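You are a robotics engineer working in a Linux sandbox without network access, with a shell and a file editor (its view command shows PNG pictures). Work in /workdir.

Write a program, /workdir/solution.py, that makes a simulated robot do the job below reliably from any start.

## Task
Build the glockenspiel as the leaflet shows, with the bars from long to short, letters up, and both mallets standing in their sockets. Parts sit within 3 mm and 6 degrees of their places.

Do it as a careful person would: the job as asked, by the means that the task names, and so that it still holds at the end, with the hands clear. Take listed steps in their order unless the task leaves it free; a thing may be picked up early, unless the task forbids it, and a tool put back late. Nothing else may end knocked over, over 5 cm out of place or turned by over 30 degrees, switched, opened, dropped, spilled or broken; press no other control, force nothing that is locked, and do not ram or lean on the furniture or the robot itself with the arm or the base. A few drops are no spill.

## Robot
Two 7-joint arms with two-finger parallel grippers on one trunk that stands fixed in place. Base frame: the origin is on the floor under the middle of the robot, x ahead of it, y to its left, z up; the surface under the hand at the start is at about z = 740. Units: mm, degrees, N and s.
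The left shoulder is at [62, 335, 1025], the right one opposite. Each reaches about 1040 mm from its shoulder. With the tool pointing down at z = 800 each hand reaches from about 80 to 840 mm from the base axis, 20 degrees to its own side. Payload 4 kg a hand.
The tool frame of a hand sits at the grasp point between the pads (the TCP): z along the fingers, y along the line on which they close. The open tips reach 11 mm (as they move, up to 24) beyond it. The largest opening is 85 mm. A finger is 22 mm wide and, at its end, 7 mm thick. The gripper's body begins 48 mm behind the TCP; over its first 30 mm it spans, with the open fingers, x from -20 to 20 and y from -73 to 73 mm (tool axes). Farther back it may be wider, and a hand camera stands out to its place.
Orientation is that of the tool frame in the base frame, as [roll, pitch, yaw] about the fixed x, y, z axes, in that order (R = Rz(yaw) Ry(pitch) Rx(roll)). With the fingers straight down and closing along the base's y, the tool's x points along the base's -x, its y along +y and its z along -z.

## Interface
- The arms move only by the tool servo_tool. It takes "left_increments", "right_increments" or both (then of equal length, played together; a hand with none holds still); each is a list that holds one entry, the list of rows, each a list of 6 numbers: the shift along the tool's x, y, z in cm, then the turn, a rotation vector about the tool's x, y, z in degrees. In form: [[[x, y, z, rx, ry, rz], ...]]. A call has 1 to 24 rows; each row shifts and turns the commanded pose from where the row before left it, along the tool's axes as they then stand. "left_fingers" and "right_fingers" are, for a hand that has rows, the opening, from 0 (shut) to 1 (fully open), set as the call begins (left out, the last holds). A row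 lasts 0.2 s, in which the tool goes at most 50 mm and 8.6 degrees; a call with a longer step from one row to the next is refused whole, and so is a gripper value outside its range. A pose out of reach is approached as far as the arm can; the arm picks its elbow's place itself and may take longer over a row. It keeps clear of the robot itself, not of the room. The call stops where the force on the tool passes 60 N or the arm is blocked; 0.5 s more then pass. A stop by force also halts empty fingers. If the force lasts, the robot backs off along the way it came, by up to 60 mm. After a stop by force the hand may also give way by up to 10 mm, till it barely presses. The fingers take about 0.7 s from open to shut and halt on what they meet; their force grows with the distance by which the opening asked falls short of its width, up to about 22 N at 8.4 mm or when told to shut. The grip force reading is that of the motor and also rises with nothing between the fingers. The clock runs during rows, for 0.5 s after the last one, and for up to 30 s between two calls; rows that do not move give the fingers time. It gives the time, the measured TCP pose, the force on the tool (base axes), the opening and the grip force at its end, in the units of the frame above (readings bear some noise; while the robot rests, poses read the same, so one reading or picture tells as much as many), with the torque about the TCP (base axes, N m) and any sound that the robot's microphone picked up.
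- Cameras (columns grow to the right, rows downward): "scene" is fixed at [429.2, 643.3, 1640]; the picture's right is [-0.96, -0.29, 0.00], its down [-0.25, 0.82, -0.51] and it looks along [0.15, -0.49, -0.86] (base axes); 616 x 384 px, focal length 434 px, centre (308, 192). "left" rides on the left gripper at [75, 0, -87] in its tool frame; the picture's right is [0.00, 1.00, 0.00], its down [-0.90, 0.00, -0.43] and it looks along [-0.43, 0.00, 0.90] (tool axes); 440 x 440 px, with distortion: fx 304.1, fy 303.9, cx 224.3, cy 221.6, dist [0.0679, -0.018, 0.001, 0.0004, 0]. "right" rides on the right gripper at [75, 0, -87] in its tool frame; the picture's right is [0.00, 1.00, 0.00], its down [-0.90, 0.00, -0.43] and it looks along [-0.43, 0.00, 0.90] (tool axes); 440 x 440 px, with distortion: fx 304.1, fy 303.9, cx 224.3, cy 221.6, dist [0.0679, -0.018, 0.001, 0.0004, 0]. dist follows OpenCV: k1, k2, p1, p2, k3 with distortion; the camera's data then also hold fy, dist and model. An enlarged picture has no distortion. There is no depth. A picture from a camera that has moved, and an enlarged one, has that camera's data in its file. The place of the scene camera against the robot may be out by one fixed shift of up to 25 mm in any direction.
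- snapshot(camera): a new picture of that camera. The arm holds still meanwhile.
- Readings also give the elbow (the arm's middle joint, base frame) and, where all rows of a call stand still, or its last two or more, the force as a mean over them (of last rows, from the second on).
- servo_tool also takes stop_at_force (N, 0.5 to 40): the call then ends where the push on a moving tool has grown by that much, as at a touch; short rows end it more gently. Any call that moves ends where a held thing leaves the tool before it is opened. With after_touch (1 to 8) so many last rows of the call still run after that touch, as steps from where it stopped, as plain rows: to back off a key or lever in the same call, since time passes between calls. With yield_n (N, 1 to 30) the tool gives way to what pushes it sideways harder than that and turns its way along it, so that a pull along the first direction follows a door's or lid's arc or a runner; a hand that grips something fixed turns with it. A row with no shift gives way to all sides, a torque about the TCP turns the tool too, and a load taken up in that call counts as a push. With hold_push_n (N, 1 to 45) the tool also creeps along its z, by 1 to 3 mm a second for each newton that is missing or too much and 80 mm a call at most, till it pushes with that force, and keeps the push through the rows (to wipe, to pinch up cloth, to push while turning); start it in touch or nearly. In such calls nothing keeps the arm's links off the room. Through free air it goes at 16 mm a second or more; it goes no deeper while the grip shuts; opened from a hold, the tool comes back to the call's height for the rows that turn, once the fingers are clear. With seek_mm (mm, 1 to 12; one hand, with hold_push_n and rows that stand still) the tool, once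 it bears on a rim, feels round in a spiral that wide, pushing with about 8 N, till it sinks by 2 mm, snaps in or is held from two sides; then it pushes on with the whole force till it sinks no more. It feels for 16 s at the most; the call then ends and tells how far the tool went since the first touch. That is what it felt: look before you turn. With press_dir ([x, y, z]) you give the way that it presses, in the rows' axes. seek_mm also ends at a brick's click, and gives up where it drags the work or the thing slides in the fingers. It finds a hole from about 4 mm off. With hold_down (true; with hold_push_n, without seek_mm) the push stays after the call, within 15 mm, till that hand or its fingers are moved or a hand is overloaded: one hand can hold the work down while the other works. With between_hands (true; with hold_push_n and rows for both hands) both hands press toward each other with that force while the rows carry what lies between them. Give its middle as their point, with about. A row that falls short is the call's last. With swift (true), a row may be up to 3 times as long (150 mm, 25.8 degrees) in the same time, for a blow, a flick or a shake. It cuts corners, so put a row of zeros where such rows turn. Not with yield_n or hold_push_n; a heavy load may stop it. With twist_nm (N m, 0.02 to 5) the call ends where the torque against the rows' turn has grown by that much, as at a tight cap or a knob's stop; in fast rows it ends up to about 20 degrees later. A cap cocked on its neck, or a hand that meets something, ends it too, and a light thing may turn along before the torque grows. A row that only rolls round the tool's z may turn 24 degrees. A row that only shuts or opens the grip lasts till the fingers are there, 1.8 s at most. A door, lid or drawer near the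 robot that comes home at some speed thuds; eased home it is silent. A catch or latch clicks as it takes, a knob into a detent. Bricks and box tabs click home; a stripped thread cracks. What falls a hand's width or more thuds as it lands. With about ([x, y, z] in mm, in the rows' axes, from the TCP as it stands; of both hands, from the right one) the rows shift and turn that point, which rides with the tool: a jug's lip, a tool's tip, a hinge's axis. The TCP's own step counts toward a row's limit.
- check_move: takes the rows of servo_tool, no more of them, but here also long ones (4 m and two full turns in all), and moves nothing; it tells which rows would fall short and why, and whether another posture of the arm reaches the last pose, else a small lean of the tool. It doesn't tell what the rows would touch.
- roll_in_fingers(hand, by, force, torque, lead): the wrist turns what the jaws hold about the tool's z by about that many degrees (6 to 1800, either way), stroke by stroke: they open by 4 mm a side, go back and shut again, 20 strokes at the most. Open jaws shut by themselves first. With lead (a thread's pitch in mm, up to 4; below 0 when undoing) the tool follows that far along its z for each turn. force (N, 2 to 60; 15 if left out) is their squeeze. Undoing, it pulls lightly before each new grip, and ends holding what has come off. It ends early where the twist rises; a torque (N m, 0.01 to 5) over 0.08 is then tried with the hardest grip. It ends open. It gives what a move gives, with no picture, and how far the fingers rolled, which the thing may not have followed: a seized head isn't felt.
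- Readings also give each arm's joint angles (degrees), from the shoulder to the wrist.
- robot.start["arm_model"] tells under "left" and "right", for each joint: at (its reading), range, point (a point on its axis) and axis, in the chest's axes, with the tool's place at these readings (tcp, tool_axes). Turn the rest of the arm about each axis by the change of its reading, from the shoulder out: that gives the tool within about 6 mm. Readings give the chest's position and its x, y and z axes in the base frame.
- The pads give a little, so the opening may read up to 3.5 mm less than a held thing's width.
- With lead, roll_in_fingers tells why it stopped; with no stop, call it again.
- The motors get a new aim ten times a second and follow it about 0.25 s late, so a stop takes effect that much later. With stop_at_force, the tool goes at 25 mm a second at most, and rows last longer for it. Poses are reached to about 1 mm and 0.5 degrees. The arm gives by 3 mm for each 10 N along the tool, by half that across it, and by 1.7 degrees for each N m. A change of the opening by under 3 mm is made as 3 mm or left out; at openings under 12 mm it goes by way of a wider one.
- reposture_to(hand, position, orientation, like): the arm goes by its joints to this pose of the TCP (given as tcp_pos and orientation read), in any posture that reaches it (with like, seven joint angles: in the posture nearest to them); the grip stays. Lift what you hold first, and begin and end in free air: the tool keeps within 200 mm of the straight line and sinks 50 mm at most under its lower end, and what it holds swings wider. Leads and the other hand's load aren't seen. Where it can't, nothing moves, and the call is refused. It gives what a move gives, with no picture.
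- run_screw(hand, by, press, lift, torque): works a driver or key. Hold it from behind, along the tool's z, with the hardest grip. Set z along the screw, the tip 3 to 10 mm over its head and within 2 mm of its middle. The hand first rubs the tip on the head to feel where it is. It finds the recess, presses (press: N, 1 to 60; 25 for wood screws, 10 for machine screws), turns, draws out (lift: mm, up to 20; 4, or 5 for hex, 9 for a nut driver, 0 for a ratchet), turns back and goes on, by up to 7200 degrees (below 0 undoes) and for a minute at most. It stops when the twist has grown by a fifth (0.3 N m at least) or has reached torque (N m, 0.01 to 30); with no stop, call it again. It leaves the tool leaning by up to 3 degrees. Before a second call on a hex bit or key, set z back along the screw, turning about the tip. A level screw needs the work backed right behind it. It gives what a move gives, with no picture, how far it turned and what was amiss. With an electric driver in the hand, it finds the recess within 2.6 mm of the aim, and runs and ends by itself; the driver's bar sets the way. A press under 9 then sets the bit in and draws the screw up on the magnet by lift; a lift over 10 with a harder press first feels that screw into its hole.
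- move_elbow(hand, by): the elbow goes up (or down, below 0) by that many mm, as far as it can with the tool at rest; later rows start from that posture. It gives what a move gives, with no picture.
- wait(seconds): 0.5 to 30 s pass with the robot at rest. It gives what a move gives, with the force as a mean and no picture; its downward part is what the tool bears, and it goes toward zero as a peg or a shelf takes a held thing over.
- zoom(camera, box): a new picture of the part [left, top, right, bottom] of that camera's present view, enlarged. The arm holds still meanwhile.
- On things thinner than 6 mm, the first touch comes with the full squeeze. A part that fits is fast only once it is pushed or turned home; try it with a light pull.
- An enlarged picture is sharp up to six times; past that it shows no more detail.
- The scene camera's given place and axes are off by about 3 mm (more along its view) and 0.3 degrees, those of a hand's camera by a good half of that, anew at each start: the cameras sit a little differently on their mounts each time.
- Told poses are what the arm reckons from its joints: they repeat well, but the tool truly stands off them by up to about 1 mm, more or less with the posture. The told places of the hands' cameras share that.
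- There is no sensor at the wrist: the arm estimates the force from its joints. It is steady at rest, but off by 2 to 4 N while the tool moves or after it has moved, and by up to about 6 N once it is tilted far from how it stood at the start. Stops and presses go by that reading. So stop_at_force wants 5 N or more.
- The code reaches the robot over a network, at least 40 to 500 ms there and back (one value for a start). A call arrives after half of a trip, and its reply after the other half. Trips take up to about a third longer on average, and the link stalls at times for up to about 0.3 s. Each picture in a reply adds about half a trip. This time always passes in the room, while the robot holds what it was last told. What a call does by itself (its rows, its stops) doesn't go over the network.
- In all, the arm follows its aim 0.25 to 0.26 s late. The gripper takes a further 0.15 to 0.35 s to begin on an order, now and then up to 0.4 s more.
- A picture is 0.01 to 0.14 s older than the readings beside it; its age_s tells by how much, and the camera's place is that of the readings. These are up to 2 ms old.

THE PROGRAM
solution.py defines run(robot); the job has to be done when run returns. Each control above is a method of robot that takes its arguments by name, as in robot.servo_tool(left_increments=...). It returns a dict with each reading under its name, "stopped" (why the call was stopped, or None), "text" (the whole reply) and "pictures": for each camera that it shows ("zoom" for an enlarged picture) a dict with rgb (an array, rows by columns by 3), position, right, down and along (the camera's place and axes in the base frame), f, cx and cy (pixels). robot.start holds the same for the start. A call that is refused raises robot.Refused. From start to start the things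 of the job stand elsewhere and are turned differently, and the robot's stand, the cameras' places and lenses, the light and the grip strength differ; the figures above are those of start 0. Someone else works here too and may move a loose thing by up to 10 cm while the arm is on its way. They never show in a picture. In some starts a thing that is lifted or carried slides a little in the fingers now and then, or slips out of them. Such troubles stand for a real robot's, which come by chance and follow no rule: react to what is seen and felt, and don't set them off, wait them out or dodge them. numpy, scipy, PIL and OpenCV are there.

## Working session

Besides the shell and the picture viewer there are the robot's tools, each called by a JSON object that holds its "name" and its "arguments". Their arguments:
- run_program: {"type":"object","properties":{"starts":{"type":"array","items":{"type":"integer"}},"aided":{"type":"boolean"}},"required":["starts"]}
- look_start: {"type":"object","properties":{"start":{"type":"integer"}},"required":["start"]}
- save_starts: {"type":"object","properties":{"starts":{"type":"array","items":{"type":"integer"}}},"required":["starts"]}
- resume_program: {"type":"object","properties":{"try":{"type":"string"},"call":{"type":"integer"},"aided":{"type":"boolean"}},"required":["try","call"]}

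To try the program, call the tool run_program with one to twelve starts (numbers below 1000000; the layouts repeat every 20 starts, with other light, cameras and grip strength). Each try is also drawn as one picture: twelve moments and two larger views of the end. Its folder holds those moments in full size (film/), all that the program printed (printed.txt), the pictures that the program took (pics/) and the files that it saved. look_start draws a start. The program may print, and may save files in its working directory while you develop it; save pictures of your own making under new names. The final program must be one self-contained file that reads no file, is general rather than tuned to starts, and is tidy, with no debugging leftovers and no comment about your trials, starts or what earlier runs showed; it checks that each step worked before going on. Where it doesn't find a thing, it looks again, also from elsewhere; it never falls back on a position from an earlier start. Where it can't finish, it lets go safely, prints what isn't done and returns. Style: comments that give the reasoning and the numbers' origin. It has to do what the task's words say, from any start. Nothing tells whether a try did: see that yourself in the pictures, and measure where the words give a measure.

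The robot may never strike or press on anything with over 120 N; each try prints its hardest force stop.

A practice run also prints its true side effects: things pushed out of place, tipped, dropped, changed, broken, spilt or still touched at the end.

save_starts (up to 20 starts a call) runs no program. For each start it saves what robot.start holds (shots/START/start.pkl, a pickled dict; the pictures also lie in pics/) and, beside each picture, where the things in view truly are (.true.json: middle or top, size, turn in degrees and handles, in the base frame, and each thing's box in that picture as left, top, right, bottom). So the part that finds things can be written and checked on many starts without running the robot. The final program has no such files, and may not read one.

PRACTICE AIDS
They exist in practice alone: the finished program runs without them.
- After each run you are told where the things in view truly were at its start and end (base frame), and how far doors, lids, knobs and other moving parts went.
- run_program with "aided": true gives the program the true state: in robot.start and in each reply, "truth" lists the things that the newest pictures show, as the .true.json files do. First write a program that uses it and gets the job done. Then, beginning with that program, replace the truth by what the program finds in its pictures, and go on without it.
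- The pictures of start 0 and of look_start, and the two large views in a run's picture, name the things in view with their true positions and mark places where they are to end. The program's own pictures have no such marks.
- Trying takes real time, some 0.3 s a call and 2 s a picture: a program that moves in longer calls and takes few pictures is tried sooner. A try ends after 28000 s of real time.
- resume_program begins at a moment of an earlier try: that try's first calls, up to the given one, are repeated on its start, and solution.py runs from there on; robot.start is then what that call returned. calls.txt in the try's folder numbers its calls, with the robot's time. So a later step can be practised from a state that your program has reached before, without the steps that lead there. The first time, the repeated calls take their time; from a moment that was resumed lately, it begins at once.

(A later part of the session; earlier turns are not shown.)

```bash
cd /workdir && cat src/3_arm.py src/debug.py
```

```text
# ---------------------------------------------------------------- moving

class Setback(Exception):
    """A step did not work; the part is looked for and tried again."""


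class Arm:
    CAMERA = np.array([75, 0, -87])     # in the tool's axes, from the robot's description
    # Balls (x, y, z, radius) in the tool's axes that stand for knuckles, body, camera and wrist.
    BULK = np.array([(0, 35, -45, 24), (0, -35, -45, 24), (0, 0, -90, 42), (80, 0, -95, 30),
                     (50, 0, -190, 40), (0, 0, -200, 50), (0, 0, -310, 55)])

    def __init__(self, robot, side):
        self.robot, self.side = robot, side
        model = robot.start['arm_model'][side]
        self.sense = np.sign(model['axis'][6][2])       # the arms are mirror images; the hands point down
        self.read(robot.start)
        self.aim = self.tool            # the commanded pose, from which the rows of each call go on
        joints = np.array([*model['point'], model['tcp']])
        self.shoulder = robot.start['chest position'] + joints[1] @ robot.start['chest axes']
        self.upper, self.fore, self.hand = np.linalg.norm(np.diff(joints[[1, 3, 5, 7]], axis=0), axis=1)
        self.white = white_point(robot.start['pictures'][side]['rgb'])
        self.mount = np.zeros(3)        # how far the camera is known to sit off its told place, in tool axes
        self.load = None                # (part, its pose in the tool's axes) while one is held

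    def read(self, reply):
        roll, pitch, yaw = reply[f'{self.side}_orientation']
        self.tool = pose(*reply[f'{self.side}_tcp_pos'], yaw, pitch, roll)
        self.opening = reply[f'{self.side}_width']
        joints = reply[f'{self.side}_joint angles']
        self.bent_back = min(joints[1], joints[5]) < 0      # shoulder or wrist: their neighbours soon run out of turn
        self.last_joint = self.sense * joints[6]

    def picture(self, shot):
        shot = dict(shot, position=shot['position'] + self.tool[:3, :3] @ self.mount)
        return Picture(shot, self.white, gripper_solids(self.tool, self.opening))

    def look(self, around=None):
        """A picture from this hand; or only the 80 pixels around a given one, enlarged."""
        if around is None:
            reply = self.robot.snapshot(camera=self.side)
        else:
            u, v = (int(c) for c in np.clip(around, 40, 399))
            reply = self.robot.zoom(camera=self.side, box=[u - 40, v - 40, u + 40, v + 40])
        if f'{self.side}_tcp_pos' in reply:
            self.read(reply)
        return self.picture(reply['pictures'][self.side if around is None else 'zoom'])

    def wrist(self, tool):
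        return apply(tool, (0, 0, -self.hand)) - self.shoulder

    def bearing(self, tool):
        x, y, _ = self.wrist(tool)
        return np.degrees(np.arctan2(y, x))

    def twist(self, tool, near=0.0):
        """About what the last joint reads at this pose: the hand's heading against the arm's."""
        return near + wrap(heading(tool) - self.bearing(tool) - near)

    def strain(self, tool):
        """How awkward a pose is with the elbow up: 0 is easy, infinite is out of reach."""
        wrist = self.wrist(tool)
        span = np.linalg.norm(wrist)
        spare = self.upper + self.fore - span
        if spare < 14 or span < 255:        # the elbow bends from 2 to 145 degrees; this leaves a margin
            return np.inf
        out = wrist / span
        along = (self.upper ** 2 - self.fore ** 2 + span ** 2) / (2 * span)
        elbow = along * out + np.sqrt(self.upper ** 2 - along ** 2) * unit((0, 0, 1) - out[2] * out)
        forearm = unit(wrist - elbow)
        bend = np.degrees(np.arccos(forearm @ tool[:3, 2]))
        roll = np.degrees(np.arccos(np.clip(unit(np.cross(forearm, tool[:3, 2])) @ unit(np.cross((0, 0, 1), out)), -1, 1)))
        if bend > 110 or roll > 115:        # the wrist bends up to 117; more roll means passing its dead centre
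            return np.inf
        # Near these limits the arm follows less exactly, or has to swing its elbow aside.
        return (max(0, 45 - spare) / 10 + max(0, 310 - span) / 30 + max(0, 30 - bend) / 10 + max(0, roll - 70) / 20
                + max(0, abs(self.twist(tool)) - 135) / 15 + max(0, 60 - elbow[:2] @ unit(out[:2])) / 30)

    def way(self, a, b, stride, wound):
        """Evenly spaced poses from a to b, turning the way round that keeps the last joint in range."""
        wound = self.twist(a, wound)
        target = self.twist(b, wound)
        if abs(target) > max(190, abs(wound) + 5):      # the joint ends at 175, and the elbow's swing adds some 20
            target = wrap(target)
        swing = target - wound + wrap(self.bearing(b) - self.bearing(a))
        rest = offset(pose(yaw=swing) @ a, b)[3:]
        count = int(max(np.linalg.norm(b[:3, 3] - a[:3, 3]) / stride, (abs(swing) + np.linalg.norm(rest)) / 8)) + 1
        poses = []
        for t in np.arange(1, count + 1) / count:
            poses.append(pose(yaw=swing * t) @ a @ nudge(np.r_[0, 0, 0, rest * t]))
            poses[-1][:3, 3] = a[:3, 3] + t * (b[:3, 3] - a[:3, 3])
        return poses, target

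    def servo(self, poses, opening=None, **options):
        """One call through these poses.  Gives why it stopped, or None."""
        rows = [(offset(a, b) / (10, 10, 10, 1, 1, 1)).tolist() for a, b in zip([self.aim, *poses], poses)]
        options[f'{self.side}_increments'] = [rows]
        if opening is not None:
            options[f'{self.side}_fingers'] = float(np.clip(opening / 85, 0, 1))
        reply = self.robot.servo_tool(**options)
        self.read(reply)
        aim, lag = poses[-1], offset(poses[-1], self.tool)
        give = 10 if 'stop_at_force' in options else 4      # an arm that presses on something lags without failing
        if reply['stopped'] or np.linalg.norm(lag[:3]) > give or np.linalg.norm(lag[3:]) > 2:
            # The robot takes its command back to where the tool got to on the way.
            nearest = min([self.aim, *poses], key=lambda p: np.linalg.norm(offset(p, self.tool) * (1, 1, 1, 5, 5, 5)))
            aim = nearest if np.linalg.norm(offset(nearest, self.tool)[3:]) < .6 else self.tool
            aim = aim.copy()
            aim[:3, 3] = self.tool[:3, 3]
        self.aim = aim
        return reply['stopped']

    def move(self, *goals, opening=None):
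        """Through free air, by way of each goal."""
        poses, wound = [self.aim], self.last_joint
        for goal in goals:
            more, wound = self.way(poses[-1], goal, 32 if self.load else 45, wound)
            poses += more
        calls = -(-(len(poses) - 1) // 24)
        for rows in np.array_split(np.array(poses[1:]), calls):
            stopped = self.servo(list(rows), opening)
            self.check_load()
            miss = offset(self.aim, rows[-1])
            if not stopped and 0.01 < np.linalg.norm(miss * (1, 1, 1, 3, 3, 3)) < 20:     # a small miss can be made up
                stopped = self.servo([rows[-1]])
            if stopped or not np.allclose(self.aim, rows[-1]):
                raise Setback(f'the {self.side} arm fell short of a pose: {stopped or "out of reach"}')
        # After a stop the true command is known only to a millimetre; over many moves the readings tell it.
        self.aim = self.aim @ nudge(.2 * offset(self.aim, self.tool))

    def reposture(self, goal):
        """By the joints to this pose, into the plain posture with the elbow up."""
        like = [self.sense * self.bearing(goal), 10, 0, 100, 0, 70, self.sense * self.twist(goal)]
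        angles = Rotation.from_matrix(goal[:3, :3]).as_euler('xyz', degrees=True)
        try:
            self.read(self.robot.reposture_to(hand=self.side, position=goal[:3, 3].tolist(), orientation=angles.tolist(),
                                              like=[float(angle) for angle in like]))
        except self.robot.Refused:
            return
        self.aim = self.tool

    def follow(self, poses, force=7):
        """Slowly through these poses.  Tells whether something was touched first."""
        for first in range(0, len(poses), 24):
            if self.servo(poses[first:first + 24], stop_at_force=force):
                return True
        return False

    def feel(self, goal, stride, force=7):
        return self.follow(self.way(self.aim, goal, stride, self.last_joint)[0], force)

    def creep(self, goal, points):
        """Comes down the last 4 mm to the goal in short steps and steers out the joints' sticking (up to
        1 mm), so that the given points of the load stand true.  Gives the correction, in base axes."""
        wanted, trim = apply(goal, points), np.eye(4)
        middle, arms = pose(*wanted.mean(0)), (wanted - wanted.mean(0))[:, :2]
        for height in (4, 2, 0, 0, 0):
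            if self.follow([trim @ raised(goal, height)]):
                self.check_load()
                raise Setback('something is in the way')
            errors = (wanted - apply(self.tool, points))[:, :2]
            if height == 0 and np.linalg.norm(errors, axis=1).max() < .55:      # the joints slip in steps of twice that
                break
            turn = np.degrees((arms[:, 0] * errors[:, 1] - arms[:, 1] * errors[:, 0]).sum() / ((arms ** 2).sum() + 1))
            trim = middle @ pose(*.5 * errors.mean(0), 0, yaw=.5 * turn) @ np.linalg.inv(middle) @ trim
        return trim

    def grip(self, opening):
        self.servo([self.aim], opening)

    def check_load(self):
        if self.load and self.opening < self.load[0].width / 2:
            part, self.load = self.load[0], None
            raise Setback(f'the {part.name} slipped out of the fingers')




# ================= development hooks (not part of the final program)
import pickle as _pk, sys as _sys, traceback as _tb, builtins as _bi, time as _time
_L = open('log.txt', 'w'); _N = [0]; _ST = {'t': 0, 'calls': 0, 'truth': None}
def _log(*a):
    _bi.print('%5.0f' % _ST['t'], *a, file=_L, flush=True)
def print(*a):
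    _log('PRINT', *a); _bi.print(*a)
def _desc(s): return (type(s).__name__, getattr(s, 'index', None), [(_desc(p), a) for p, a in getattr(s, 'fitted', [])])
def _mk(d): return globals()[d[0]](*([d[1]] if d[1] is not None else []))
def _f(v): return '[' + ' '.join('%.2f' % x for x in v) + ']'
def _p(T): return '[%.1f %.1f %.1f|%.1f %.1f %.1f]' % (*T[:3, 3], *Rotation.from_matrix(T[:3, :3]).as_euler('xyz', degrees=True))
_look = Arm.look
def _look2(self, around=None):
    pic = _look(self, around); _N[0] += 1; pic.n = _N[0]
    d = dict(pic.__dict__); d['rgb'] = np.float16(d['rgb']); d.pop('hsv'); d['tool'] = self.tool; d['opening'] = self.opening
    _pk.dump(d, open('p%03d.pkl' % pic.n, 'wb')); _log('look', pic.n, self.side, _p(self.tool), self.opening)
    return pic
Arm.look = _look2
_fit = fit; _FITS = []
def fit(picture, shape, at, doubts, solids=()):
    out, q = _fit(picture, shape, at, doubts, solids); n = getattr(picture, 'n', 0); fr = _sys._getframe(1)
    while fr.f_code.co_name in ('refine', '<genexpr>', '<listcomp>'): fr = fr.f_back
    who = fr.f_code.co_name
    if who != 'locate' or q > .5: _log('  fit', n, who, shape.name, 'q=%.2f' % q, _p(out), 'moved', _f(offset(at, out)))
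    _FITS.append((n, who, _desc(shape), at, out, q, list(solids), doubts))
    return out, q
_servo = Arm.servo
def _servo2(self, poses, opening=None, **o):
    s = _servo(self, poses, opening, **o); r = self._reply
    _log('servo', _ST['calls'], _sys._getframe(1).f_code.co_name, self.side[0], len(poses), _p(self.tool), 'lag', _f(offset(poses[-1], self.tool)), 'w', self.opening,
         'F', r[self.side + '_contact_force'], 'q', [int(x) for x in r[self.side + '_joint angles']], 'ey', int(r[self.side + '_elbow'][1]), s or '', [l for l in r['text'].split('\n') if 'sound' in l or 'heard' in l] or '')
    return s
Arm.servo = _servo2
_read = Arm.read
def _read2(self, reply):
    self._reply = reply; _ST['t'] = reply.get('t', _ST['t']); _read(self, reply)
Arm.read = _read2
def _trace(name):
    f = getattr(Builder, name)
    def g(self, *a, **k):
        if name in ('put_on', 'insert'):
            _ST.setdefault('states', {})[_ST['calls']] = _pk.dumps(dict(frame_at=self.frame_at, fitted=[(_desc(p), x) for p, x in self.frame.fitted], back=self.back, active=self.active and self.active.side,
                arms=[dict(mount=m.mount, white=m.white, aim=m.aim, load=m.load and (_desc(m.load[0]), m.load[1])) for m in self.arms], start={k: v for k, v in _ST['start'].items() if k != 'pictures'}))
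            _log('STATE', _ST['calls'], name)
        _log('>>', name, *[getattr(x, 'name', getattr(x, 'side', '')) for x in a]); r = f(self, *a, **k)
        if name == 'see_load': _log('   held', _p(a[0].load[1]), 'mount', _f(a[0].mount))
        elif name == 'plan': _log('   plan', r and r[0].side, r and _p(r[1]))
        elif isinstance(r, (bool, np.bool_)): _log('<<', name, r)
        return r
    setattr(Builder, name, g)
for _n in ('put_on', 'inspect', 'put_down', 'shift', 'shows_seated', 'thread', 'park', 'pick', 'insert', 'seated', 'see_load', 'plan', 'survey'): _trace(_n)
class _Count:
    def __init__(s, r): s.r = r; s.start = r.start; s.Refused = r.Refused
    def __getattr__(s, k):
        f = getattr(s.r, k)
        def g(**a):
            _ST['calls'] += 1; r = f(**a)
            if r.get('truth'): _ST['truth'] = r['truth']
            return r
        return g
_run = run
def run(robot):
    t0 = _time.time()
    robot = _Count(robot)
    if 'RESUME' in globals():
        S = _pk.loads(_pk.load(open(RESUME[0] + '/states.pkl', 'rb'))[RESUME[1]]); _ST['calls'] = RESUME[1]
        st = dict(S['start']); st.update(robot.wait(seconds=.5)); st['pictures'] = {h: robot.snapshot(camera=h)['pictures'][h] for h in ('left', 'right')}
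        robot.start = st; init = Builder.__init__
        def init2(self, r):
            init(self, r); self.frame_at, self.back = S['frame_at'], S['back']; self.frame.fitted = [(_mk(d), x) for d, x in S['fitted']]
            for m, d in zip(self.arms, S['arms']):
                m.mount, m.white, m.aim, m.load = d['mount'], d['white'], d['aim'], d['load'] and (_mk(d['load'][0]), d['load'][1])
                if m.side == S['active']: self.active = m
            self.sights = []; self.standing = [x for p, x in self.frame.fitted if isinstance(p, Mallet)]
        Builder.__init__ = init2
    _ST['start'] = robot.start
    try: _run(robot)
    except Exception: _log(_tb.format_exc()); _bi.print(_tb.format_exc()[-150:])
    _pk.dump(_FITS, open('fits.pkl', 'wb')); _pk.dump(_ST.get('states'), open('states.pkl', 'wb')); _log('real', _time.time() - t0)
```

```bash
cd /workdir && cat src/4_build.py
```

```text
# ---------------------------------------------------------------- building

TRAVEL = TABLE + 115        # TCP height at which finger tips and loads clear the tallest pins by 30 mm
# A hand keeps this far ahead of the trunk's axis, and goes no farther than this to its own side,
# where furniture may stand, or to the other, where the other hand is parked.
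TRUNK, ROOM, ACROSS = 160.0, 640.0, 340.0
DOWN = pose(roll=180)       # a tool that points down on a part, with its camera towards the part's x


def grasp(flip, lean, depth, along=0.0):
    """A tool pose in a part's axes.  The hand leans towards its camera by `lean`, and the lowest corner of
    its 22 mm wide finger tips lies `depth` under the part's origin."""
    sine = np.sin(np.radians(lean))
    return pose(yaw=flip) @ pose(along - 10 * sine, 0, 11 * abs(sine) - depth, pitch=lean) @ pose(z=finger_reach(15)) @ DOWN


def lifted(tool, height):
    return raised(tool, max(0, height - tool[2, 3]))


def forward(tool, distance):
    """The tool, shifted level towards its camera's side."""
    return pose(*distance * pose(yaw=heading(tool))[:3, 0]) @ tool


def threading(part, entry, attempt):
    """A part's poses from 2.5 mm over `entry`, where it meets its pins or socket, to 4.5 mm under that.
    The chamfers catch about 1.2 mm; circling on the way down widens that.  A rail's far end would be off
    by as much for the wrist's play alone, so its ends go on one after the other: the second is lowered
    while it swings to and fro about the first."""
    radius = .8 if attempt or isinstance(part, Rail) else 0
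    steps = np.linspace(0, 1, 19 if radius else 7)
    way = [pose(*radius * np.sin(np.pi * t) * pose(yaw=1080 * t)[:2, 0], 2.5 - 7 * t) @ entry for t in steps]
    if not isinstance(part, Rail):
        return way

    def swung(at, pitch, yaw=0.0):
        return at @ pose(*part.holes[0], yaw, pitch) @ pose(*-part.holes[0])

    # 1.3 degrees hold the second end 6.4 mm higher; 0.35 degrees swing it by 1.7 mm.
    return ([swung(at, 1.3) for at in way]
            + [swung(way[-1], 1.3 - 1.4 * t, .35 * np.sin(6 * np.pi * t)) for t in np.arange(1, 25) / 24])


class Builder:
    def __init__(self, robot):
        self.arms = [Arm(robot, side) for side in ('left', 'right')]
        self.frame, self.frame_at = Frame(), None
        self.sights = [arm.picture(robot.start['pictures'][arm.side]) for arm in self.arms]     # wide views, newest first
        self.back = 0.0         # the farthest x at which a part was seen; the leaflet stands behind that
        self.active = None      # the arm at work; the other one is parked
        self.origin = None      # where the part in hand was last known to lie
        self.standing = []      # the seats at which a mallet has been let go

    # ------------------------------------------------------------ getting about

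    def crowding(self, arm, tool):
        """Cost of coming near what is round the work.  The leaflet leans back by 25 degrees and is 280 mm tall."""
        balls, radii = apply(tool, Arm.BULK[:, :3]), Arm.BULK[:, 3]
        ahead, outwards, heights = balls[:, 0], balls[:, 1] * np.sign(arm.shoulder[1]), balls[:, 2] - TABLE
        into_leaflet = (ahead + radii - self.back - .45 * heights)[heights - radii < 280].max(initial=0)
        clear = ((heights - radii > MAT + RIBS) & (ahead - radii > TRUNK)
                 & (outwards + radii < ROOM) & (outwards - radii > -ACROSS)).all()
        return into_leaflet / 10 if clear and into_leaflet < 30 else np.inf

    def cost(self, arm, *tools):
        return sum(arm.strain(tool) + self.crowding(arm, tool) for tool in tools)

    def safe_height(self, arm):
        """TCP height at which finger tips and load clear what is on the frame."""
        carries_mallet = arm.load is not None and isinstance(arm.load[0], Mallet)
        return TRAVEL + 125 * bool(self.standing) + 85 * carries_mallet

    def travel(self, arm, goal, opening=None):
        """Straight up, across and straight down."""
        arm.move(*(lifted(tool, self.safe_height(arm)) for tool in (arm.aim, goal)), goal, opening=opening)

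    def park(self, arm):
        """High up before its own shoulder.  An arm that does not get there smoothly takes a new posture."""
        rest = pose(470, np.sign(arm.shoulder[1]) * 460, TABLE + 260) @ DOWN
        try:
            if arm.bent_back:
                arm.move(lifted(arm.aim, self.safe_height(arm)))
            else:
                self.travel(arm, pose(*rest[:3, 3], yaw=arm.bearing(rest) + np.clip(arm.last_joint, -60, 60)) @ DOWN)
            if not arm.bent_back:
                return
        except Setback as setback:
            print(setback)
        arm.reposture(rest)

    def use(self, arm):
        """Only one arm works at a time."""
        if self.active not in (None, arm):
            self.park(self.active)
        self.active = arm
        if arm.bent_back and not arm.load:
            self.park(arm)

    # ------------------------------------------------------------ finding things

    def survey(self, x, y, turn=0):
        """A new wide view with (x, y) in the part of the picture that the fingers leave free."""
        options = []
        for arm in [arm for arm in self.arms if arm.load] or self.arms:
            for yaw in np.arange(0, 360, 30):
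                for lean in (0, -15, -25):
                    turned = pose(x, y, TABLE + 20, yaw=yaw, pitch=lean) @ DOWN
                    tool = turned @ pose(*(-380 * unit((-.2, 0, 1)) - Arm.CAMERA))
                    cost = self.cost(arm, tool) + abs(abs(wrap(yaw)) - turn) / 30 - lean / 25 + (arm is not self.active)
                    options.append((cost, arm, tool))
        cost, arm, tool = min(options, key=lambda option: option[0])
        if np.isinf(cost):
            return []
        self.use(arm)
        self.travel(arm, tool, opening=None if arm.load else 85)
        self.sights.insert(0, arm.look())
        return self.sights[:1]

    def spot(self, pictures, shapes):
        """The best match in these pictures, as (shape, pose), leaving out what is gone or on the frame."""
        best = .6, None
        for shape in shapes:
            for picture in pictures:
                for score, at in locate(picture, shape):
                    taken = [*picture.stale, *(self.frame_at @ seat for part, seat in self.frame.fitted if type(part) is type(shape))]
                    if score > best[0] and all(np.linalg.norm((other - at)[:3, 3]) > 15 for other in taken):
                        turned = isinstance(shape, Bar) and letter_side(picture, shape, at) < 0
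                        best = score, (shape, at @ pose(yaw=180 * turned))
                if best[0] > .8:
                    return best[1]
        return best[1]

    def find(self, shapes, near=None):
        """Goes through the wide views at hand, then takes new ones: round the place where the thing
        was last known to be, and all over the table, from two sides."""
        places = [(x, y) for y in (-300, 0, 330) for x in (480, 640, 330)]
        if near is None:
            if found := self.spot(self.sights, shapes):
                return found
            places.sort(key=lambda p: sum(picture.shows(np.array([(*p, TABLE)]))[0] for picture in self.sights))
            views = []
        else:
            places.sort(key=lambda p: np.linalg.norm(p - near[:2, 3]))
            views = [(*near[:2, 3], turn) for turn in (0, 90)]
        for view in views + [(*place, turn) for turn in (0, 90) for place in places]:
            if found := self.spot(self.survey(*view), shapes):
                self.note_extent(*found)
                return found
        raise Setback(f'the {shapes[0].name} is not to be seen')

    def find_frame(self):
        _, self.frame_at = self.find([self.frame], self.frame_at)
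        self.note_extent(self.frame, self.frame_at)

    def note_extent(self, shape, at):
        for middle, half in shape.solids_at(at):
            self.back = max(self.back, middle[0, 3] + np.abs(middle[0, :3]) @ half)

    def see_load(self, arm, picture):
        """Measures how the part sits in the fingers.  It may have slid or swivelled between the pads."""
        part, held = arm.load
        # A mallet's slope hardly shows from this side, so the one at which it was taken counts for more.
        doubts = (3, .5, 2, 0, .15, .1) if isinstance(part, Mallet) else (3, 2, 2, .1, 2, 1)
        at, quality = fit(picture, part, align(picture, part, arm.tool @ held, (6, doubts[1] * 1.5, 3, 0, 0, 0)), doubts)
        if quality < .75:
            wider = fit(picture, part, align(picture, part, arm.tool @ held, (12, 0, 6, 0, 14, 0)), (4, 2, 3, .1, 4, 1))
            if wider[1] > quality + .15:
                at, quality = wider
        if quality < .5:
            raise Setback(f'the {part.name} is not to be made out in the fingers')
        arm.load = part, np.linalg.inv(arm.tool) @ at
        return at

    def see_frame(self, picture, solids, height_known=False):
        """Measures the frame in this picture.  Tells whether it still stands about where it stood."""
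        start = self.frame_at if height_known else raised(self.frame_at, TABLE - self.frame_at[2, 3])
        at, quality = refine(picture, self.frame, start, (8, 8, 0, 0, 0, 1.5), (3, 3, 0 if height_known else 2, 0, 0, 1), solids)
        if quality > .6:
            self.frame_at = at
        return quality > .6

    # ------------------------------------------------------------ choosing a grasp

    def grasps(self, part, attempt):
        """The grasps that suit a part, each with a cost: a leaning hand reaches farther but holds less well."""
        along = (0, -25, 25)[attempt // 2 % 3]      # a rib may be in the way of the fingers
        if isinstance(part, Mallet):        # leaning towards the head, the hand still slopes down once it is upright
            return [(grasp(0, lean, 9.5, along), abs(lean - 25) / 10) for lean in (25, 15, 5)]
        if isinstance(part, FallenRail):    # round the middle pin, 2 mm clear of the felt and 1 mm of the table
            return [(grasp(90, lean, -1, 8 + 2 + 11 + lean / 6), abs(lean - 10) / 10) for lean in (20, 10, 0)]
        leans = (0, -10, -20, -28, -35, 10, 20)
        if isinstance(part, Rail):          # the tips have to stay over the wall that the rail comes to lie on
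            return [(grasp(flip, lean, -2, along), abs(lean) / 6 + (lean > 0)) for flip in (0, 180) for lean in leans]
        return [(grasp(flip, lean, 4.5), abs(lean) / 10 + (lean > 0)) for flip in (0, 180) for lean in leans]

    def placing(self, arm, part, seat, hold):
        """The easiest of the turns with which a part, held like this, goes onto its seat, as (cost, turn)."""
        if isinstance(part, Mallet):
            turns = [(0, pose(roll=angle)) for angle in range(0, 360, 15)]
        elif isinstance(part, Rail):
            turns = [(0, pose(yaw=angle)) for angle in (0, 180)]
        else:       # each degree of roll gains 5 mm of reach; at 7 the holes still have half their play
            turns = [(abs(angle) / 2, pose(roll=angle)) for angle in (0, 4, -4, 7, -7)]
        options = [(np.inf, None)]
        for cost, turn in turns:
            tool = self.frame_at @ seat @ turn @ hold
            # A mallet that already stands has to be ahead of the fingers or beside them.
            if all((self.frame_at @ other - tool)[:2, 3] @ unit(tool[:2, 2]) > 5 for other in self.standing if other is not seat):
                options.append((cost + self.cost(arm, tool, self.outlook(part, tool)), turn))
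        return min(options, key=lambda option: option[0])

    def hover(self, part, tool):
        """Where the hand, on its way to a grasp, sees the whole part."""
        if isinstance(part, Bar):
            return raised(tool, 65)
        if isinstance(part, Rail):
            return forward(raised(tool, 150), 30)
        upright = pose(*tool[:3, 3], yaw=heading(tool)) @ DOWN      # leaning towards its camera, it would look past it
        return forward(raised(upright, 100), 5) if isinstance(part, Mallet) else forward(raised(upright, 170), -40)

    def outlook(self, part, tool):
        """Where the hand, on its way to a seat, sees it past the fingers and the load."""
        if isinstance(part, Mallet):
            return forward(raised(tool, 70), -90) @ pose(y=30, pitch=-20)
        if isinstance(part, Rail):      # over the trough, with one end of the frame in view
            towards_middle = -(np.linalg.inv(self.frame_at) @ tool)[1, 3] * self.frame_at[:3, 1]
            return pose(*towards_middle) @ forward(raised(tool, 110), 50)
        return forward(raised(tool, 38), -30)

    def plan(self, part, at, attempt, then):
        """The arm and the grasp that take the part from `at` most easily, or None if there are none.
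        then(arm, grasp) is the cost of what follows."""
        best, choice = np.inf, None
        for arm in self.arms:
            for hold, cost in self.grasps(part, attempt):
                cost += self.cost(arm, at @ hold, self.hover(part, at @ hold)) + .5 * (arm is not self.active)
                if cost < best and (cost := cost + then(arm, hold)) < best:
                    best, choice = cost, (arm, hold)
        return choice

    # ------------------------------------------------------------ taking a part

    def inspect(self, arm, part, at, hold, by_letter=True):
        """Looks from just above whether the part still lies there, and exactly how."""
        self.use(arm)
        for sight in self.sights:
            sight.stale.append(at)
        self.travel(arm, self.hover(part, at @ hold), opening=part.width + (9 if isinstance(part, FallenRail) else 14))
        picture = arm.look()
        seen, quality = refine(picture, part, at, (9, 9, 0, 0, 0, 3), (4, 4, 4, 0, 0, 2))
        if quality < .7:
            raise Setback(f'the {part.name} no longer lies where it was seen')
        too_high = seen[2, 3] - TABLE - part.rests[0]
        if abs(too_high) < 3.5:     # at its usual rest its height is known
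            if isinstance(part, Mallet):    # too slim to show its distance well
                seen, _ = fit(picture, part, raised(seen, -too_high), (4, 4, 0, 0, 0, 2))
            else:                           # the difference is the camera's
                arm.mount += arm.tool[:3, :3].T @ (0, 0, -too_high)
                seen = raised(seen, -too_high)
        if isinstance(part, Bar) and by_letter:
            side = letter_side(picture, part, seen)
            if not side:
                raise Setback(f'the {part.name} lies on its face')
            seen = seen @ pose(yaw=90 - 90 * side)
        return seen

    def pick(self, arm, part, at, hold):
        goal = at @ hold
        arm.move(raised(goal, 32))
        if arm.feel(raised(goal, 10), 4) or arm.feel(goal, 1.5):
            if arm.tool[2, 3] - goal[2, 3] > 7:
                raise Setback(f'something is in the way of the fingers at the {part.name}')
            arm.move(raised(arm.aim, 1.5))      # the tips go out by a millimetre as they shut
        arm.grip(0)
        if abs(arm.opening - part.width) > 2.5:
            raise Setback(f'the fingers missed the {part.name}')
        # The flat pads have centred and squared the part.
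        off = offset(np.eye(4), np.linalg.inv(arm.tool) @ at @ hold)
        arm.load, self.origin = (part, nudge(off * (1, 0, 1, 0, 1, 0)) @ np.linalg.inv(hold)), at
        arm.move(raised(arm.aim, 45))
        if not isinstance(part, FallenRail):
            self.see_load(arm, arm.look())
        if isinstance(part, (Rail, Bar)):
            sideways = arm.load[1][1, 3]        # what the camera sees off centre is its own error
            arm.mount[1] -= sideways
            arm.load = part, pose(y=-sideways) @ arm.load[1]

    def put_down(self, arm, at):
        """Lays the held part down at this pose, by feel."""
        tool = at @ np.linalg.inv(arm.load[1])
        try:
            self.travel(arm, raised(tool, 32))
            arm.feel(raised(tool, 8), 4) or arm.feel(raised(tool, -1.5), 1.2)
        finally:
            if arm.load and arm.tool[2, 3] - tool[2, 3] < 15:
                self.release(arm)

    def free_spot(self, part):
        """A pose on bare table, with room for the fingers, as near as can be to where both arms reach best."""
        (left, _, _), (right, _, _) = np.sort([apply(middle, np.outer((-1, 1), half)) for middle, half in part.solids], axis=0)[[0, -1], [0, 1]]
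        room = np.stack(np.meshgrid(np.arange(left - 12, right + 16, 4), np.arange(-40, 41, 4), 0), -1).reshape(-1, 3)
        spots = sorted(((x, y, yaw) for x in range(340, 680, 15) for y in range(-210, 211, 15) for yaw in range(-90, 90, 30)),
                       key=lambda spot: np.hypot(spot[0] - 440, spot[1]) + abs(spot[2]) / 3)
        for picture in self.survey(self.frame_at[0, 3] - 40, 0):
            _, saturation, brightness = cv2.split(picture.hsv)
            bare = np.float32((saturation < .15) & (brightness > .65 * np.percentile(brightness, 85)))     # white, or in light shade
            for x, y, yaw in spots:
                points = apply(pose(x, y, TABLE, yaw), room)
                if picture.sample(bare, points[None]).min() > .5 and picture.shows(points).all():
                    return pose(x, y, TABLE + part.rests[1], yaw)
        raise Setback(f'there is no room to lay the {part.name} down')

    def shift(self, part, at, target, attempt):
        """Moves a part from one pose to another, to be taken anew there."""
        choice = self.plan(part, at, attempt, lambda arm, hold: self.cost(arm, target @ hold))
        if choice is None:
            raise Setback(f'the {part.name} is out of reach')
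        arm, hold = choice
        self.pick(arm, part, self.inspect(arm, part, at, hold, by_letter=False), hold)
        self.put_down(arm, target)
        self.origin = target

    def fetch(self, part, seat, attempt):
        """Finds the part and takes it in a grasp that also suits its seat.  Tells whether it is in hand: a part
        that lies badly is first laid down better."""
        shape, at = self.find([part, FallenRail()] if isinstance(part, Rail) else [part], self.origin)
        self.origin = at
        if shape is not part:       # turned by 70 degrees about the edge of its base, a fallen rail settles upright
            edge = pose(0, -RAIL_TOP / 2)
            self.shift(shape, at, at @ edge @ pose(roll=70) @ np.linalg.inv(edge), attempt)
            return False
        for _ in range(2):          # the close look may show the letter the other way round
            choice = self.plan(part, at, attempt, lambda arm, hold: self.placing(arm, part, seat, hold)[0])
            if choice is None:      # neither arm reaches both the part and its seat
                self.shift(part, at, self.free_spot(part), attempt)
                return False
            arm, hold = choice
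            before, at = at, self.inspect(arm, part, at, hold)
            if before[:3, 0] @ at[:3, 0] > 0:
                self.pick(arm, part, at, hold)
                return True
        return False

    # ------------------------------------------------------------ putting it on

    def exact_seat(self, picture, part, seat, solids):
        """A bar goes by the pins themselves, as each rail has a third of a millimetre of play on its dowels."""
        if not isinstance(part, Bar):
            return self.frame_at @ seat
        pins = []
        for rail, place in self.frame.fitted[:2]:
            at, _ = fit(picture, rail, self.frame_at @ place, (.3, .3, .05, 0, 0, .06), solids + self.frame.solids_at(self.frame_at))
            pins.append(apply(at, (Rail.pins[part.index], 0, FELT_TOP)))
        x, y, _ = pins[0] - pins[1]
        return pose(*np.mean(pins, 0), yaw=np.degrees(np.arctan2(y, x)))

    def thread(self, arm, goal, attempt):
        """Lowers the held part over its pins or into its socket.  Tells whether it got far enough down."""
        part, held = arm.load
        hold = np.linalg.inv(held)
        # Heights over the seat: where the part meets its pins or socket, how far down it is sent, how far it has to get.
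        if isinstance(part, Mallet):
            points, entry, end, needed = part.tip[None], SOCKET_DEPTH, -6, 8
        elif isinstance(part, Rail):        # a rail that is let go before it is down may jam aslant
            points, entry, end, needed = part.holes, DOWEL_TOP - WALL_TOP, -3.5, 3
        else:       # the bars lie 4.5 mm apart, so the finger tips have to stay over the neighbour's top
            corners = apply(goal @ hold, [(x, y, finger_reach(BAR_WIDTH)) for x in (-11, 11) for y in (-17, 17)])
            under = goal[2, 3] - corners[:, 2].min()
            points, entry = part.holes, PIN_TOP - FELT_TOP
            end, needed = under + BAR_THICK + .5 if part.index else .5, entry - 3
        way = [at @ hold for at in threading(part, raised(goal, entry), attempt)]
        arm.move(*([raised(way[0], 28)] if arm.aim[2, 3] > way[0][2, 3] + 15 else []), raised(way[0], 7))
        trim = arm.creep(way[0], apply(held, points[:1] if isinstance(part, Rail) else points))
        if not arm.follow([trim @ tool for tool in way[1:]], 9):
            arm.feel(trim @ raised(goal, end) @ hold, 1.2, 9)
        arm.check_load()
        at = arm.tool @ held if isinstance(part, Mallet) else self.see_load(arm, arm.look())
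        error = apply(at, points) - apply(goal, points)
        return (error[:, 2] < needed).all() and np.linalg.norm(error[:, :2], axis=1).max() < 3

    def see_foot(self, arm, goal):
        """Where the held mallet meets the height of the socket's top, or None if it does not end there.
        How far away the tip is hardly shows in a picture, but once it stands on the rim its height tells."""
        top = pose(*apply(goal, Mallet.tip + (SOCKET_DEPTH, 0, 0)), yaw=heading(arm.tool))
        picture = arm.look(around=arm.look().project(top[:3, 3]))
        at, quality = refine(picture, Foot(), top, (8, 3, 0, 0, 0, 0), (2, 2, 0, 0, 0, 0))
        return at[:3, 3] if quality > .5 else None

    def insert(self, arm, part, seat, attempt):
        """Carries the part to its seat and threads it on.  Tells whether it went on; if not, it is still held."""
        hold = np.linalg.inv(arm.load[1])
        cost, turn = self.placing(arm, part, seat, hold)
        if np.isinf(cost):
            raise Setback(f'the {part.name} cannot be put on as it is held')
        self.travel(arm, self.outlook(part, self.frame_at @ seat @ turn @ hold))
        picture = arm.look()
        solids = part.solids_at(self.see_load(arm, picture))
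        if not self.see_frame(picture, solids):
            self.find_frame()
            return False
        goal = self.exact_seat(picture, part, seat, solids) @ turn
        down = self.thread(arm, goal, attempt)
        for _ in range(3 if isinstance(part, Mallet) else 0):
            foot = self.see_foot(arm, goal)
            if down or foot is None:        # beside the socket it would go down as far, but show more of itself
                down = down and foot is not None
                break
            shift = (foot - apply(arm.tool @ arm.load[1], part.tip)) * (1, 1, 0)
            arm.load = part, np.linalg.inv(arm.tool) @ pose(*shift) @ arm.tool @ arm.load[1]
            arm.move(raised(arm.aim, 8))
            down = self.thread(arm, goal, attempt)
        if not down:
            arm.move(raised(arm.aim, 45))
        return down

    def release(self, arm):
        """Opens just enough and draws the fingers back along their own line."""
        part, arm.load = arm.load[0], None
        arm.grip(part.width + 10)
        arm.move(arm.aim @ pose(z=-55 if isinstance(part, Mallet) else -25))

    def shows_seated(self, picture, part, seat, height_known):
        """Whether frame and part, each measured in this picture, belong together."""
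        if not self.see_frame(picture, part.solids_at(self.frame_at @ seat), height_known):
            return False
        wanted = self.frame_at @ seat
        at, quality = fit(picture, part, wanted, (2, 2, 2, 2, 2, 1), self.frame.solids_at(self.frame_at))
        points = [part.tip, part.head] if isinstance(part, Mallet) else part.holes
        return quality > .6 and np.linalg.norm(apply(at, points) - apply(wanted, points), axis=1).max() < 4.5

    def seated(self, arm, part, seat):
        """Lets go and tells whether the part stays on its seat.  A no is checked from two more sides."""
        view, self.origin = self.outlook(part, arm.aim), self.frame_at @ seat
        if isinstance(part, Mallet):
            self.standing.append(seat)
        try:
            self.release(arm)
            for tool in (view, raised(view, 30) @ pose(y=20)):
                arm.move(tool, opening=60)
                if self.shows_seated(arm.look(), part, seat, height_known=True):
                    return True
        except Setback as setback:
            self.clear_up(setback)
        self.find_frame()
        return self.shows_seated(self.sights[0], part, seat, height_known=False)

    def put_on(self, part, seat):
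        """Tells whether the part got onto its seat."""
        self.origin = None
        for attempt in range(10):
            try:
                if not self.fetch(part, seat, attempt):
                    continue
                if not any(self.insert(self.active, part, seat, k) for k in range(4)):
                    raise Setback(f'the {part.name} does not go on')
                if not self.seated(self.active, part, seat):
                    raise Setback(f'the {part.name} does not sit right')
                self.frame.fitted.append((part, seat))
                return True
            except Setback as setback:
                self.clear_up(setback)
        return False

    def clear_up(self, setback):
        """After a setback: lays back what is still held, and gets the hand up and out of the way."""
        print(setback)
        arm = self.active
        if arm is None:
            return
        try:
            if arm.load:
                self.put_down(arm, self.origin)
            elif arm.opening < 25:      # shut on nothing, or on something unforeseen: look for the part round here
                self.origin = arm.tool
                arm.grip(arm.opening + 10)
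            arm.move(lifted(arm.aim, self.safe_height(arm)))
        except Setback as another:
            print(another)
            self.park(arm)

    def build(self):
        for arm in self.arms:
            self.park(arm)
        for picture in self.sights:
            for shape in (Rail(), Bar(0), Bar(4), Bar(6)):
                for _, at in locate(picture, shape, 2):
                    self.note_extent(shape, at)
        self.find_frame()
        # The mallets lie on the right.  The socket that is farther from there comes first, to stay out of the way.
        sockets = sorted((pose(x, y, SOCKET_TOP - SOCKET_DEPTH - Mallet.tip[0], pitch=-90) for x, y in SOCKETS),
                         key=lambda seat: -np.linalg.norm((self.frame_at @ seat)[:2, 3] - (400, -400)))
        steps = ([(Rail(), seat) for seat in Rail.seats] + [(Bar(k), Bar(k).seat) for k in range(11)]
                 + [(Mallet(), seat) for seat in sockets])
        for part, seat in steps[len(self.frame.fitted):]:
            if not self.put_on(part, seat):
                break
        if self.active:
            self.park(self.active)
        left = [part.name for part, _ in steps[len(self.frame.fitted):]]
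        print('Not put on: ' + ', '.join(left) if left else 'The glockenspiel is built.')


def run(robot):
    Builder(robot).build()
```

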